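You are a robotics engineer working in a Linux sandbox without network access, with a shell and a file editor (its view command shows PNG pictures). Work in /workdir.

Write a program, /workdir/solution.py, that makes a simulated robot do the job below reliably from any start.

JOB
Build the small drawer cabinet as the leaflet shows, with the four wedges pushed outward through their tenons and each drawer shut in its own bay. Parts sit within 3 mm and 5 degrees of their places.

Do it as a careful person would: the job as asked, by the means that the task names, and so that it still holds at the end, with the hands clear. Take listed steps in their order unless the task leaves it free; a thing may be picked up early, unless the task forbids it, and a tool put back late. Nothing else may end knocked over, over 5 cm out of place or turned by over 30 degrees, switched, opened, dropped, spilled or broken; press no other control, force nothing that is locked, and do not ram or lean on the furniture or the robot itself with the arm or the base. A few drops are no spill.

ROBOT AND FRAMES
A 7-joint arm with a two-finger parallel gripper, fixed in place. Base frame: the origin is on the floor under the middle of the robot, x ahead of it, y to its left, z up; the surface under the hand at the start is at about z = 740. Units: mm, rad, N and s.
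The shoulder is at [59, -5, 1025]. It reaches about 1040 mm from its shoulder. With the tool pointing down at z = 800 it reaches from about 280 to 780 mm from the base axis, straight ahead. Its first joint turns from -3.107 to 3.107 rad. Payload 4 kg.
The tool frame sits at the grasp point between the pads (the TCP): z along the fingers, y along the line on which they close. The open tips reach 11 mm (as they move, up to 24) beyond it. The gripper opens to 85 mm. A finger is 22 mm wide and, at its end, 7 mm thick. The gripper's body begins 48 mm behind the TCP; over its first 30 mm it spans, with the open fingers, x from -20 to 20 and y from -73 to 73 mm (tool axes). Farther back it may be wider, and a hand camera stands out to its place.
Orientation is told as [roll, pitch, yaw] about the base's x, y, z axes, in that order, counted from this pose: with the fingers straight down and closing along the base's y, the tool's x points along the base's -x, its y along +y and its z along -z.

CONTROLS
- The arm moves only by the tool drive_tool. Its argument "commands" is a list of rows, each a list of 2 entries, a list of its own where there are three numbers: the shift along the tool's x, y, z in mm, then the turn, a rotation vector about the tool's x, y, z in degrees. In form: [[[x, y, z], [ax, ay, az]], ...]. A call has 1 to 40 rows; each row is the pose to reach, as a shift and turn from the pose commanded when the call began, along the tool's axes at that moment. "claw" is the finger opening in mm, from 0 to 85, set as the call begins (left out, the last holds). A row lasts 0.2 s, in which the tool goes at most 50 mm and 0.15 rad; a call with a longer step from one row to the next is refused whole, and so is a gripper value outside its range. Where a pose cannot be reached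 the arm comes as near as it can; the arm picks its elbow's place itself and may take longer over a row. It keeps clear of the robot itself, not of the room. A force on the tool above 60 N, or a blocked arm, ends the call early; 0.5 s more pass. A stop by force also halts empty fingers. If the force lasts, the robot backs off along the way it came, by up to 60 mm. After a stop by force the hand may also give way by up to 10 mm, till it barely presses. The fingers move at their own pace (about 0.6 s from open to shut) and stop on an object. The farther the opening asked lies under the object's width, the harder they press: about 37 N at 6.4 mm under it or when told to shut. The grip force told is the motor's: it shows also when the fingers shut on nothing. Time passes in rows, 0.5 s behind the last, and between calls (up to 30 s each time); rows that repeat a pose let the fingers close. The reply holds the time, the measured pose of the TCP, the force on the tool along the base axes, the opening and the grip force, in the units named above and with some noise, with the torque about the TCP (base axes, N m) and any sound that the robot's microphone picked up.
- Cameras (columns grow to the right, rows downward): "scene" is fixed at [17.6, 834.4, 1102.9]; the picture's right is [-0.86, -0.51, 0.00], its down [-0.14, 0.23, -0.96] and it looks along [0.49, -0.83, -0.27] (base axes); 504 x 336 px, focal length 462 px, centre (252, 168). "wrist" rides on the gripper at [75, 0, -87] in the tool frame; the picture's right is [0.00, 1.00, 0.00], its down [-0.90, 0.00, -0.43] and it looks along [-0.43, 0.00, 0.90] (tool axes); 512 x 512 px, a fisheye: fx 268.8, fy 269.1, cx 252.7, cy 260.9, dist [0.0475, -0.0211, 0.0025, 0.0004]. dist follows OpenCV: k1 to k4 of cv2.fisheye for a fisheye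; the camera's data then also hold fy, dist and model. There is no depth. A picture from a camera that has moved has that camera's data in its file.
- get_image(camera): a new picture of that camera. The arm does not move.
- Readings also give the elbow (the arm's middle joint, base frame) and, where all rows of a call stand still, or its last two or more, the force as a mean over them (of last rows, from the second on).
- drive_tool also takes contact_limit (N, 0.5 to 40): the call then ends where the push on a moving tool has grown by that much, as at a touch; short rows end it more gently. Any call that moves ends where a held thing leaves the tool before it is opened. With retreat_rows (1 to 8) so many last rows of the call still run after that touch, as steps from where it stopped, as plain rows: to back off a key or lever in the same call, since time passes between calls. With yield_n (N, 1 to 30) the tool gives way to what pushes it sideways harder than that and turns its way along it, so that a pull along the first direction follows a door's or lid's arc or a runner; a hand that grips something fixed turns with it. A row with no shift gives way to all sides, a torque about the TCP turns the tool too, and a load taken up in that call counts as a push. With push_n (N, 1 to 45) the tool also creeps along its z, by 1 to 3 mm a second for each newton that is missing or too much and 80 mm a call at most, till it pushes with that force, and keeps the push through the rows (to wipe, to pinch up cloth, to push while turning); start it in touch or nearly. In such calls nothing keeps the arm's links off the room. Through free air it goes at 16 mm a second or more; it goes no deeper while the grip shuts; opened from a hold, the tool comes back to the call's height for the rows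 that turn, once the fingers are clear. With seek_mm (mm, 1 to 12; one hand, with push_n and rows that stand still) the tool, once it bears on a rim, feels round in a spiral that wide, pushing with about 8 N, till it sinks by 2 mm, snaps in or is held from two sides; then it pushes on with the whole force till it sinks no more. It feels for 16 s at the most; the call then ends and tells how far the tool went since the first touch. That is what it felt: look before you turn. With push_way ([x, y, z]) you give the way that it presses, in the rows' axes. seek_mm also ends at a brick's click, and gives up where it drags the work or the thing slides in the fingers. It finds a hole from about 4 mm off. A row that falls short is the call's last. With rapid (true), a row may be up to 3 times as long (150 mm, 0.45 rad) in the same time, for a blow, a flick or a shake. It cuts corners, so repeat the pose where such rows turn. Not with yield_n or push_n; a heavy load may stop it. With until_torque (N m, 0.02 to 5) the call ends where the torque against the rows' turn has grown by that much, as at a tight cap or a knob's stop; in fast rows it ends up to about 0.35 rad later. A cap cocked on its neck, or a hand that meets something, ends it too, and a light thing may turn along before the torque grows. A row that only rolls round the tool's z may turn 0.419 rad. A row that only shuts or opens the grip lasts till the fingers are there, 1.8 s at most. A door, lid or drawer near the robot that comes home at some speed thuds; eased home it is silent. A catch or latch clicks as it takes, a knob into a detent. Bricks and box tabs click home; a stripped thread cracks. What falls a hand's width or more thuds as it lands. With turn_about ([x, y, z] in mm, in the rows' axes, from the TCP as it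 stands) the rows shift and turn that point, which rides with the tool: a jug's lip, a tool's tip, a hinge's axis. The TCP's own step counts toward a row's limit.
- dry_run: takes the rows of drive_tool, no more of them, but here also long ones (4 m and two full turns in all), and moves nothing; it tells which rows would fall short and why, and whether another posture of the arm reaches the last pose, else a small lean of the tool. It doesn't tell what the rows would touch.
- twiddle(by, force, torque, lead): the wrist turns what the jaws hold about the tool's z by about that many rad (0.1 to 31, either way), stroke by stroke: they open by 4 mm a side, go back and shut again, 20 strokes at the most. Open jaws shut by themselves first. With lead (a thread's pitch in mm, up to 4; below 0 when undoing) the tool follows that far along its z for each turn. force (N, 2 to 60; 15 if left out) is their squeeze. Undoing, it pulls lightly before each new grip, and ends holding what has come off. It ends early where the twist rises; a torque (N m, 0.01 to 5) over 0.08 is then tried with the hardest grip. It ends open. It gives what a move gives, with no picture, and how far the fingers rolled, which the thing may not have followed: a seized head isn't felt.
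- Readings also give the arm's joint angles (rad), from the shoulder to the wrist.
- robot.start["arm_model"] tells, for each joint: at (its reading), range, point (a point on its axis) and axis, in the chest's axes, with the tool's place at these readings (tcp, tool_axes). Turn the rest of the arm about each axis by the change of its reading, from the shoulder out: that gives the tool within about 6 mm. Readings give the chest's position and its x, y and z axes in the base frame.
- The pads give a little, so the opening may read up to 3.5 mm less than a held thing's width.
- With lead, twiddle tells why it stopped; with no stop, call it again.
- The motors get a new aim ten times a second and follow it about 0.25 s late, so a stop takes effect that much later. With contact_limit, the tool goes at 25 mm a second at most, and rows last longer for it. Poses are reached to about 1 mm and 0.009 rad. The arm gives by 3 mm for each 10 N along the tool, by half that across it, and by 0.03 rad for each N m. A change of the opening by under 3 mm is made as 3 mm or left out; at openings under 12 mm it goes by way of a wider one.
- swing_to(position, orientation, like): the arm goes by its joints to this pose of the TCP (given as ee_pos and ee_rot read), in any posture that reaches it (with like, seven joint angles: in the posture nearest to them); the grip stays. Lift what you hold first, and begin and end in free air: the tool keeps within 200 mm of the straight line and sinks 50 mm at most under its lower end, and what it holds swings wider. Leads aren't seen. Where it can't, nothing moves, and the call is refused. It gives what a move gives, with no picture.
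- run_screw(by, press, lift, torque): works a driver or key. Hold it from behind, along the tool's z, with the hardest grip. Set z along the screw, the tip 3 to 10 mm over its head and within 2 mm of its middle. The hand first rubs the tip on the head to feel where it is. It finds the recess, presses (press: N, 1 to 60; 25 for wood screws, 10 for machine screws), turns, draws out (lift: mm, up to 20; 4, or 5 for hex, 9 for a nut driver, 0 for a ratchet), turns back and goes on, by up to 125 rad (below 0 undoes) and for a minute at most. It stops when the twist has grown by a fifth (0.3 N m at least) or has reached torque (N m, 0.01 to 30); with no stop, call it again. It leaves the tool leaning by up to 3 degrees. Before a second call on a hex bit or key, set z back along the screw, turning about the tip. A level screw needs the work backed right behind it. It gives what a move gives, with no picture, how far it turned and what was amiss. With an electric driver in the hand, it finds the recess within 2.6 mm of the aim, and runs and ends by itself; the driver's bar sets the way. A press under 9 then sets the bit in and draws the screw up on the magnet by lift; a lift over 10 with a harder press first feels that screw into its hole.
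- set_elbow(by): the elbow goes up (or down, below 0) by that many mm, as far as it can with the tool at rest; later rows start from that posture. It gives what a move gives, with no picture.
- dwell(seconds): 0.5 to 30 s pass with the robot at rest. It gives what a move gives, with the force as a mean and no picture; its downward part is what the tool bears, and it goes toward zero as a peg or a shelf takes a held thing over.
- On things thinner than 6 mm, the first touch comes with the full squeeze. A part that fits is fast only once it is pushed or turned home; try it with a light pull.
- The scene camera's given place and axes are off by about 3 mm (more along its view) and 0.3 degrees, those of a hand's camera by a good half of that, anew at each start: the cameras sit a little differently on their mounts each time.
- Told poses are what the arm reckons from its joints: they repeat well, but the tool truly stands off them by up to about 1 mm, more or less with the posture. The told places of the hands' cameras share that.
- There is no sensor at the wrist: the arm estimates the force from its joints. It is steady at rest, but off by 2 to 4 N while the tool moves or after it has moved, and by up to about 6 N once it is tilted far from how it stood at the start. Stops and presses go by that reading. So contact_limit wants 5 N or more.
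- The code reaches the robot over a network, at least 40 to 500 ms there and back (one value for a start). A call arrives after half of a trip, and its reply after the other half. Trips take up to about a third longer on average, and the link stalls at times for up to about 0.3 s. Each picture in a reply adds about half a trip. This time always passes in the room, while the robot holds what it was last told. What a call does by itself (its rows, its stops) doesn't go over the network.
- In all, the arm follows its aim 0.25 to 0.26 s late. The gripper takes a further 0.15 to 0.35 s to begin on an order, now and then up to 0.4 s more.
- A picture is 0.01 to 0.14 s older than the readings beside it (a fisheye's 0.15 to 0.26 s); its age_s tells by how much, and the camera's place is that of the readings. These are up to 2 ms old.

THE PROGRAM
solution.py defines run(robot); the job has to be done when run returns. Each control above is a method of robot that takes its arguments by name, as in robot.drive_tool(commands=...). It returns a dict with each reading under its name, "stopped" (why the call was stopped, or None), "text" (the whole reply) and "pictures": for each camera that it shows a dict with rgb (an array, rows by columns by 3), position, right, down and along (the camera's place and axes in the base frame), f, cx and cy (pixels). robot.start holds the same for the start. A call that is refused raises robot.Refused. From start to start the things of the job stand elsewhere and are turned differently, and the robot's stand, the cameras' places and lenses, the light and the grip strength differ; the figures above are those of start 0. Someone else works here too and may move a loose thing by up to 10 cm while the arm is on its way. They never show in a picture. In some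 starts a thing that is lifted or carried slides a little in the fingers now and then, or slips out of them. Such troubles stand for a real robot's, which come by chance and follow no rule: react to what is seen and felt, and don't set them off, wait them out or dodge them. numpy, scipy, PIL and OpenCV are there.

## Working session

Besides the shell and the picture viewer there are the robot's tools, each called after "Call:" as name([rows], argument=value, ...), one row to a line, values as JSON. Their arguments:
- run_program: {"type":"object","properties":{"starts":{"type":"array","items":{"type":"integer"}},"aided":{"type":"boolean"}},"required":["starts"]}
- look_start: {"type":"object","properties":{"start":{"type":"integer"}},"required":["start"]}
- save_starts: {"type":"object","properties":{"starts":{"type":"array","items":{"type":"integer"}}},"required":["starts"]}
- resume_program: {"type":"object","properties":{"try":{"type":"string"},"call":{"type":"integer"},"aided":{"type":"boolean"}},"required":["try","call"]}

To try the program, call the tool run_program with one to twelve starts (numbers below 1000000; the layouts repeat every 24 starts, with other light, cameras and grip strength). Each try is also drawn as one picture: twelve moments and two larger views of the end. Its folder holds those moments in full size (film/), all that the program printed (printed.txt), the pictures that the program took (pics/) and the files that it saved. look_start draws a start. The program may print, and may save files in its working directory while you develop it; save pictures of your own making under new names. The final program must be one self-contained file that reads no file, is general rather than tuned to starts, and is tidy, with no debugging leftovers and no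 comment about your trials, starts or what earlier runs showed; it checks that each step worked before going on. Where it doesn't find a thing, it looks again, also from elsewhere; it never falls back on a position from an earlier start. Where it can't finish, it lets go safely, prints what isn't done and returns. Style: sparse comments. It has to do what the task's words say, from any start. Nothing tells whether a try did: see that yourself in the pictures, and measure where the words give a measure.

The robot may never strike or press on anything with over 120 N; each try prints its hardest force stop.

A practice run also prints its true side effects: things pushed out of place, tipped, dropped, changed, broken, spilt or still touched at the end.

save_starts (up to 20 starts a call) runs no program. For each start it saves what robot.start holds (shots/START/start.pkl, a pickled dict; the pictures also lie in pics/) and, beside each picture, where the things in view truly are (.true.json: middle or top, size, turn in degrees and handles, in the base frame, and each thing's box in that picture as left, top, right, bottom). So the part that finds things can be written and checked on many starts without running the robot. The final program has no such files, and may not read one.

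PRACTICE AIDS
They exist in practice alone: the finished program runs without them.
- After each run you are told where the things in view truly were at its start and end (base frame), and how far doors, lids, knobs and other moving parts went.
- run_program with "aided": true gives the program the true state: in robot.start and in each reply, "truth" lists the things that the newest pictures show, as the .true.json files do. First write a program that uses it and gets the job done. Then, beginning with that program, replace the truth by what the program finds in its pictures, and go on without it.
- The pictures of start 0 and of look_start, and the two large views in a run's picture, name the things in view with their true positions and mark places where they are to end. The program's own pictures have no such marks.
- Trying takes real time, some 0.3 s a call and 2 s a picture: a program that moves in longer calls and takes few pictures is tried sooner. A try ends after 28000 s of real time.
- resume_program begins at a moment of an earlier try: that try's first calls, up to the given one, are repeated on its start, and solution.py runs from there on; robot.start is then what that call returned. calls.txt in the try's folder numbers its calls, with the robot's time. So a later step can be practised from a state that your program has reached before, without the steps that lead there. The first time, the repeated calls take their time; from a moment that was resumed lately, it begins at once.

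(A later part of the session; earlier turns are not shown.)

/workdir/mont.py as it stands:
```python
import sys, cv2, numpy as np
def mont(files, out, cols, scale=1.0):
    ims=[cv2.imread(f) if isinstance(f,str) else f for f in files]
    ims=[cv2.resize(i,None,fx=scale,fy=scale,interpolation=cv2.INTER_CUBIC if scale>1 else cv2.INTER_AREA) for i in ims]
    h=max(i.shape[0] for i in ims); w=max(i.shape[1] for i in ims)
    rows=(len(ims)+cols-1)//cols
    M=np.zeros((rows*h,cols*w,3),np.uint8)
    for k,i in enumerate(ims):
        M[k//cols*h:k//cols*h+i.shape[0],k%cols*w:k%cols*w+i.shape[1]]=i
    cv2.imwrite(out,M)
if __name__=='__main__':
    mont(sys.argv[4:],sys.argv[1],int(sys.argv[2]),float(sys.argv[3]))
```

View /workdir/runs/052_start91/film.png

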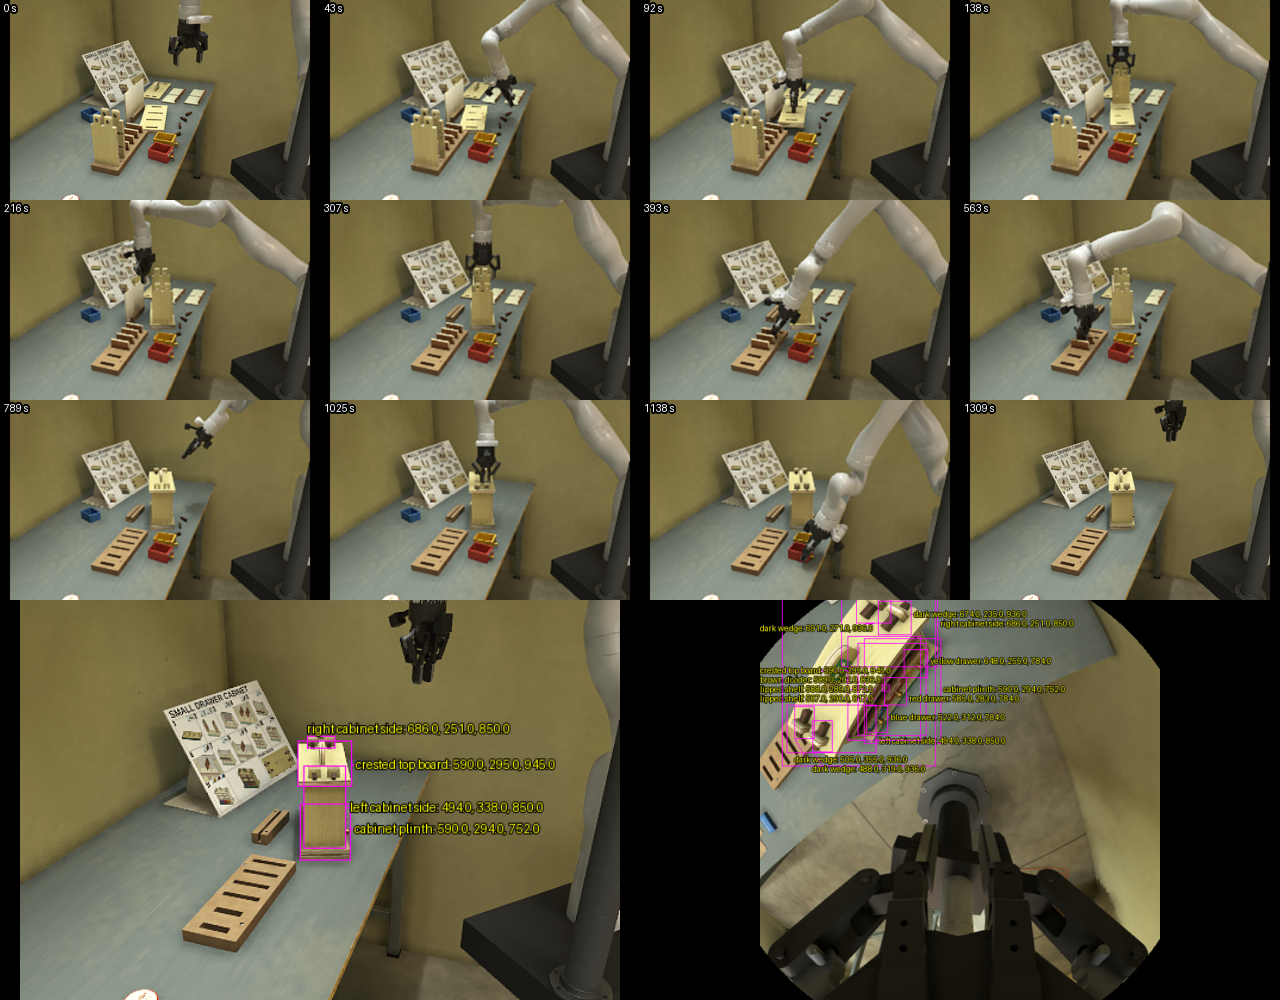

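```bash
cd /workdir && ./r - <<'E'
import glob,cv2
from mont import mont
ims=[]
for s,ks in ((81,(37,38,39,44,58)),(82,(61,62,63,68,73)),(84,(130,131,132,137,142)),(88,(106,107,108,113,123)),(89,(21,22,23,28,33)),(90,(99,100,101,106,116)),(90,(164,165,166,197,202))):
    fs=sorted(glob.glob(f'runs/052_start{s}/pics/*_wrist.png'))
    for k in ks:
        im=cv2.resize(cv2.imread(fs[k])[20:400,40:470],None,fx=0.8,fy=0.8,interpolation=cv2.INTER_AREA)
        cv2.putText(im,f'{s}:{k}',(6,22),0,0.7,(255,255,0),2); ims.append(im)
mont(ims,'tmp/slips052.png',5,1.0)
E
```

```text
(no output)
```

View /workdir/tmp/slips052.png

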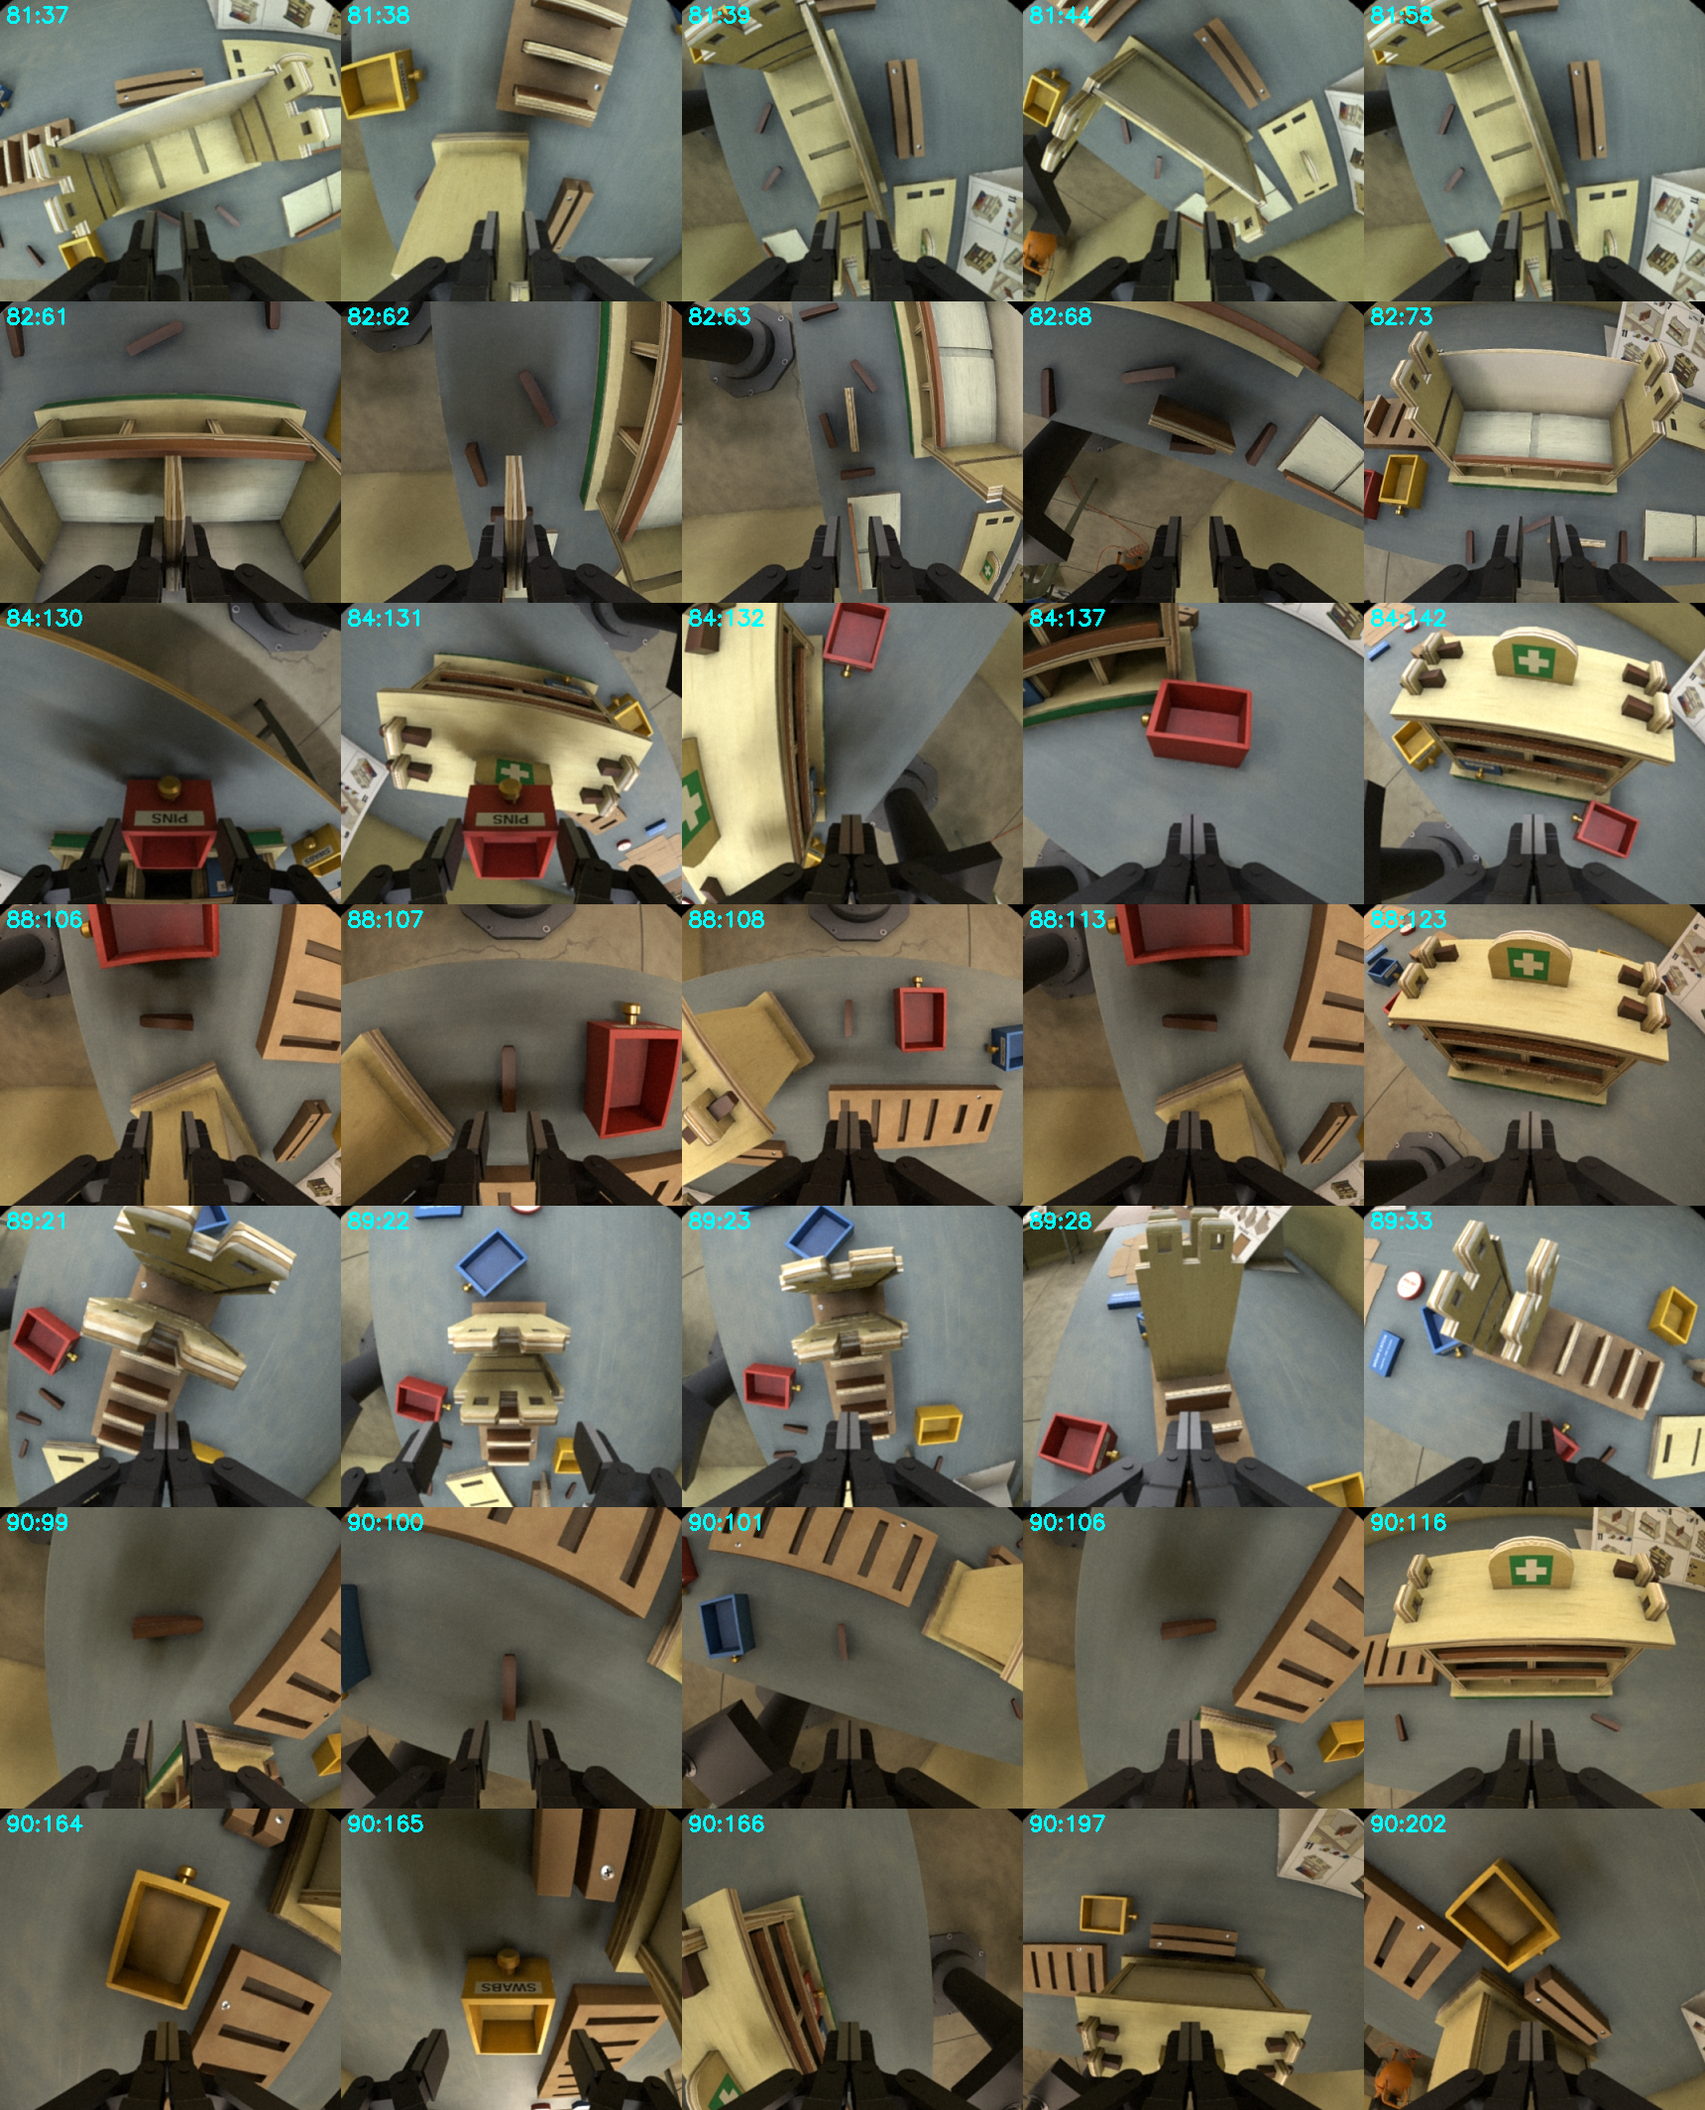

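```bash
cd /workdir && ./r - <<'E'
import glob,cv2,json,numpy as np
from mont import mont
ims=[]
for s,ks in ((81,(34,35,36,49,54,55,56,57,63,68,69,70)),(84,(124,126,127,128,129,130)),(82,(57,58,59,60,61,62))):
    fs=sorted(glob.glob(f'runs/052_start{s}/pics/*_wrist.png'))
    for k in ks:
        im=cv2.resize(cv2.imread(fs[k])[20:420,40:470],None,fx=0.75,fy=0.75,interpolation=cv2.INTER_AREA)
        cv2.putText(im,f'{s}:{k}',(6,22),0,0.7,(255,255,0),2); ims.append(im)
mont(ims,'tmp/slips052.png',6,1.0)
for s,a,b in ((81,37,39),(81,56,58),(84,130,132),(88,107,108),(89,22,23),(90,100,101),(90,165,166)):
    L=[l.split() for l in open(f'runs/052_start{s}/calls.txt')]
    im=[i for i,l in enumerate(L) if l[3]=='get_image']
    print(s,' '.join(f"{l[3][:5]}@{float(l[1]):.0f}" for l in L[im[a-1]:im[b-1]+1]))
E
```

```text
81 get_i@221 drive@228 get_i@228 drive@233 get_i@233
81 get_i@315 drive@322 get_i@322 set_e@325 drive@329 get_i@329
84 get_i@1056 drive@1067 get_i@1067 drive@1077 drive@1081 swing@1084 drive@1088 get_i@1088
88 get_i@680 drive@683 drive@684 drive@686 set_e@688 drive@693 drive@699 swing@700 drive@702 get_i@702
89 get_i@178 drive@182 drive@183 drive@186 drive@190 swing@191 drive@194 get_i@194
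90 get_i@612 drive@614 drive@616 drive@618 drive@621 drive@625 swing@627 drive@630 get_i@630
90 get_i@1144 drive@1147 drive@1149 drive@1151 drive@1162 drive@1165 swing@1168 drive@1174 drive@1179 swing@1180 drive@1183 get_i@1184
```

View /workdir/tmp/slips052.png

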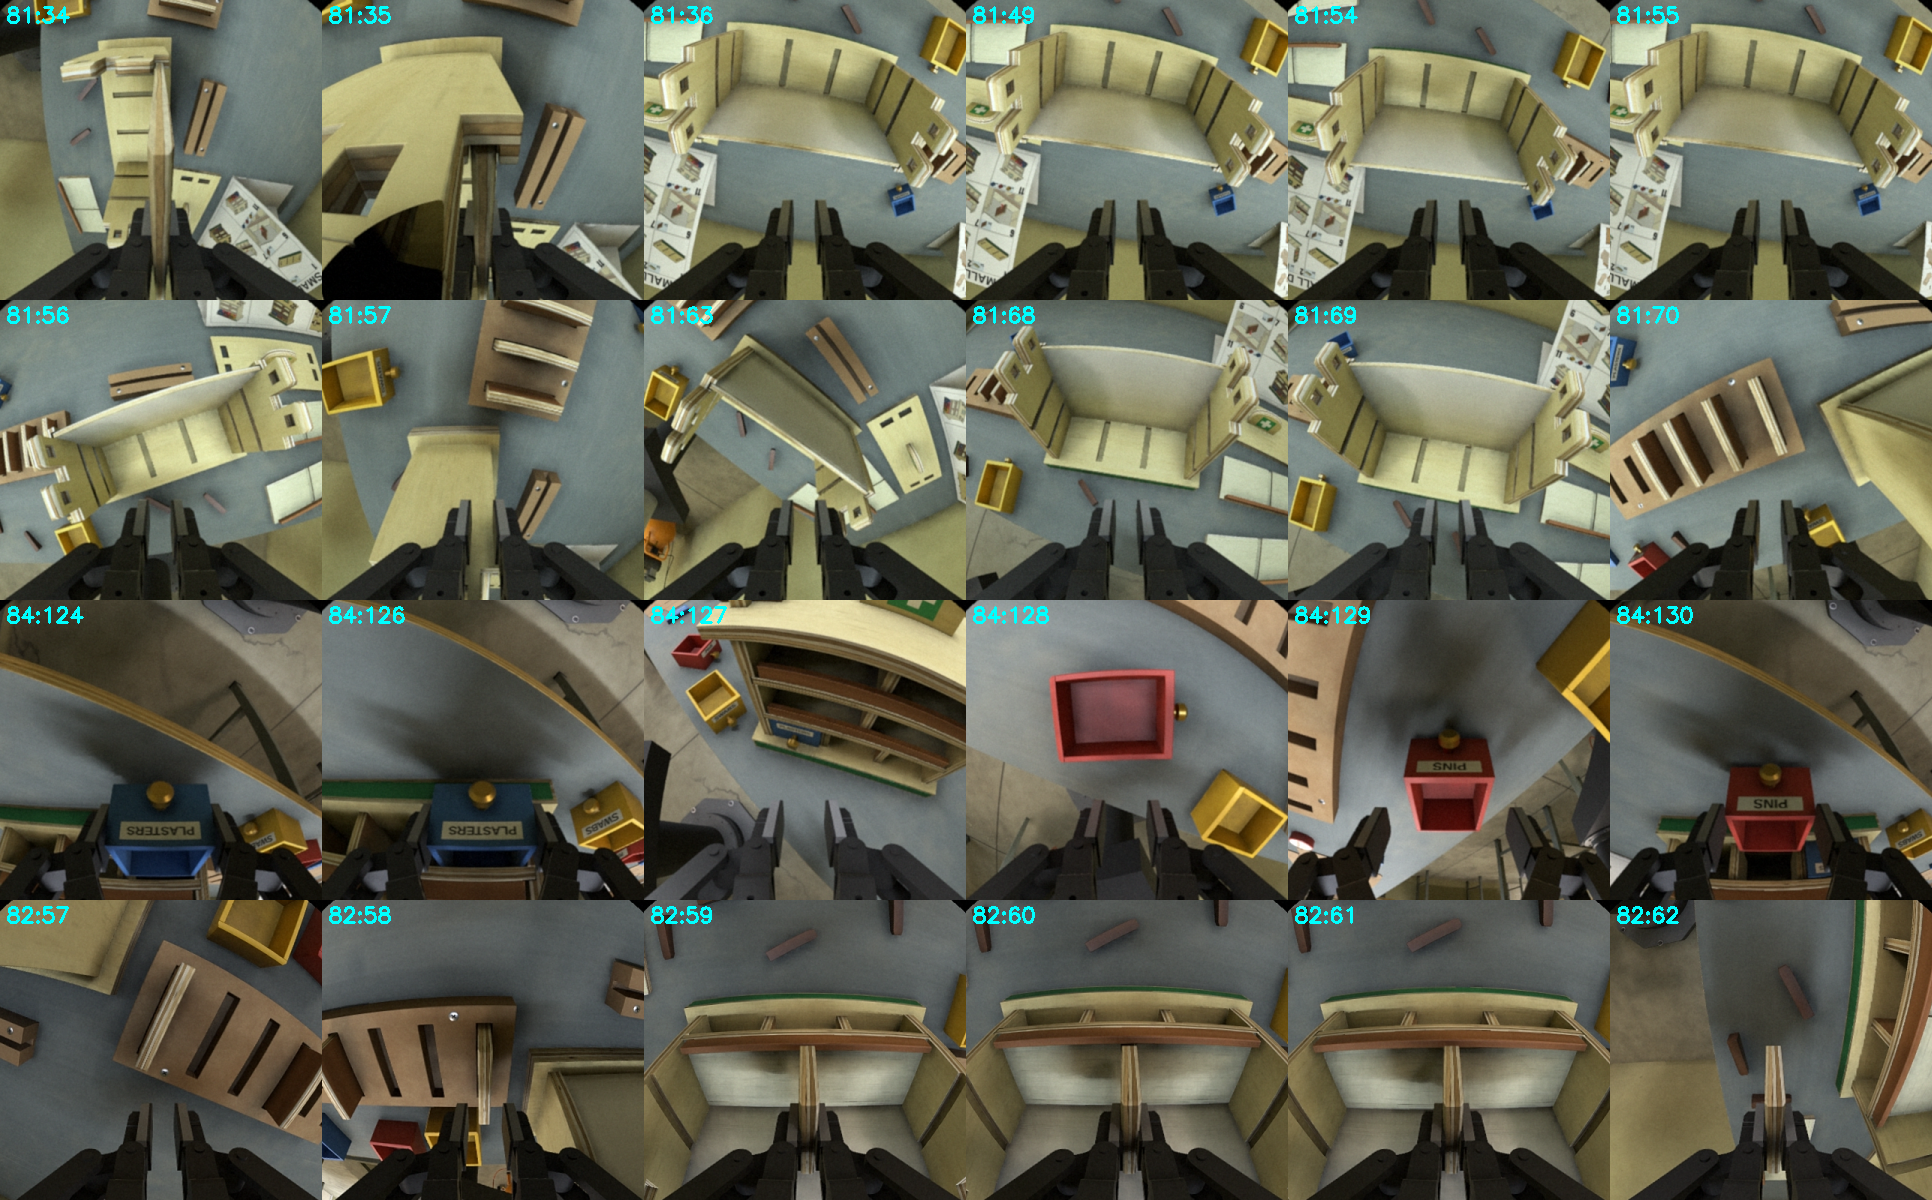

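```bash
cd /workdir && cmp solution.py tmp/final_052.py && echo same && wc -l solution.py && python3 -m py_compile solution.py && echo compiles && grep -nE "open\(|pickle|np\.load|imread|imwrite|truth|\.json" solution.py | head; echo ---; grep -nE "^import|^from" solution.py; echo ---; grep -n "#" solution.py | head -60
```

```text
same
2768 solution.py
compiles
---
2:import contextlib
3:import copy
4:import functools
5:import itertools
6:from collections import namedtuple
8:import cv2
9:import numpy as np
10:from scipy.ndimage import gaussian_filter1d
11:from scipy.spatial import cKDTree
12:from scipy.spatial.transform import Rotation
---
20:# ---------------------------------------------------------------- geometry
133:# ---------------------------------------------------------------- the gripper
184:# ---------------------------------------------------------------- the parts
407:# ---------------------------------------------------------------- pictures
429:        # what is overexposed counts as pale wood
618:# ---------------------------------------------------------------- finding things
664:# colour, the outline's height, length and width, and the turns in which that outline looks the same
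670:# what shows a part's front: its colour, where it lies and which way it looks
777:# ---------------------------------------------------------------- finding what lies anyhow
988:# ---------------------------------------------------------------- the arm
1028:# the robot's own mast and the head on it
1343:# ---------------------------------------------------------------- grips and seats
1345:# the tool's pose in the part's frame, the offset from which the open fingers come, the part's axis that is up,
1346:# and how the part rolls as the fingers shut
1476:# a part's pose in the plinth's frame, the turns that leave it the same, and offsets on its way in:
1477:# where it waits, where it is lined up, and where it is let go
1799:# ---------------------------------------------------------------- looking and handling
2279:# ---------------------------------------------------------------- the job
2281:# how far a part that was let go may lie from its seat: along and about its own axes
2571:                # a side gives way outward only, so the top is caught at the end that it lies away from
2635:            # a divider that stands on the rim of its groove leans the way that it has to go
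```

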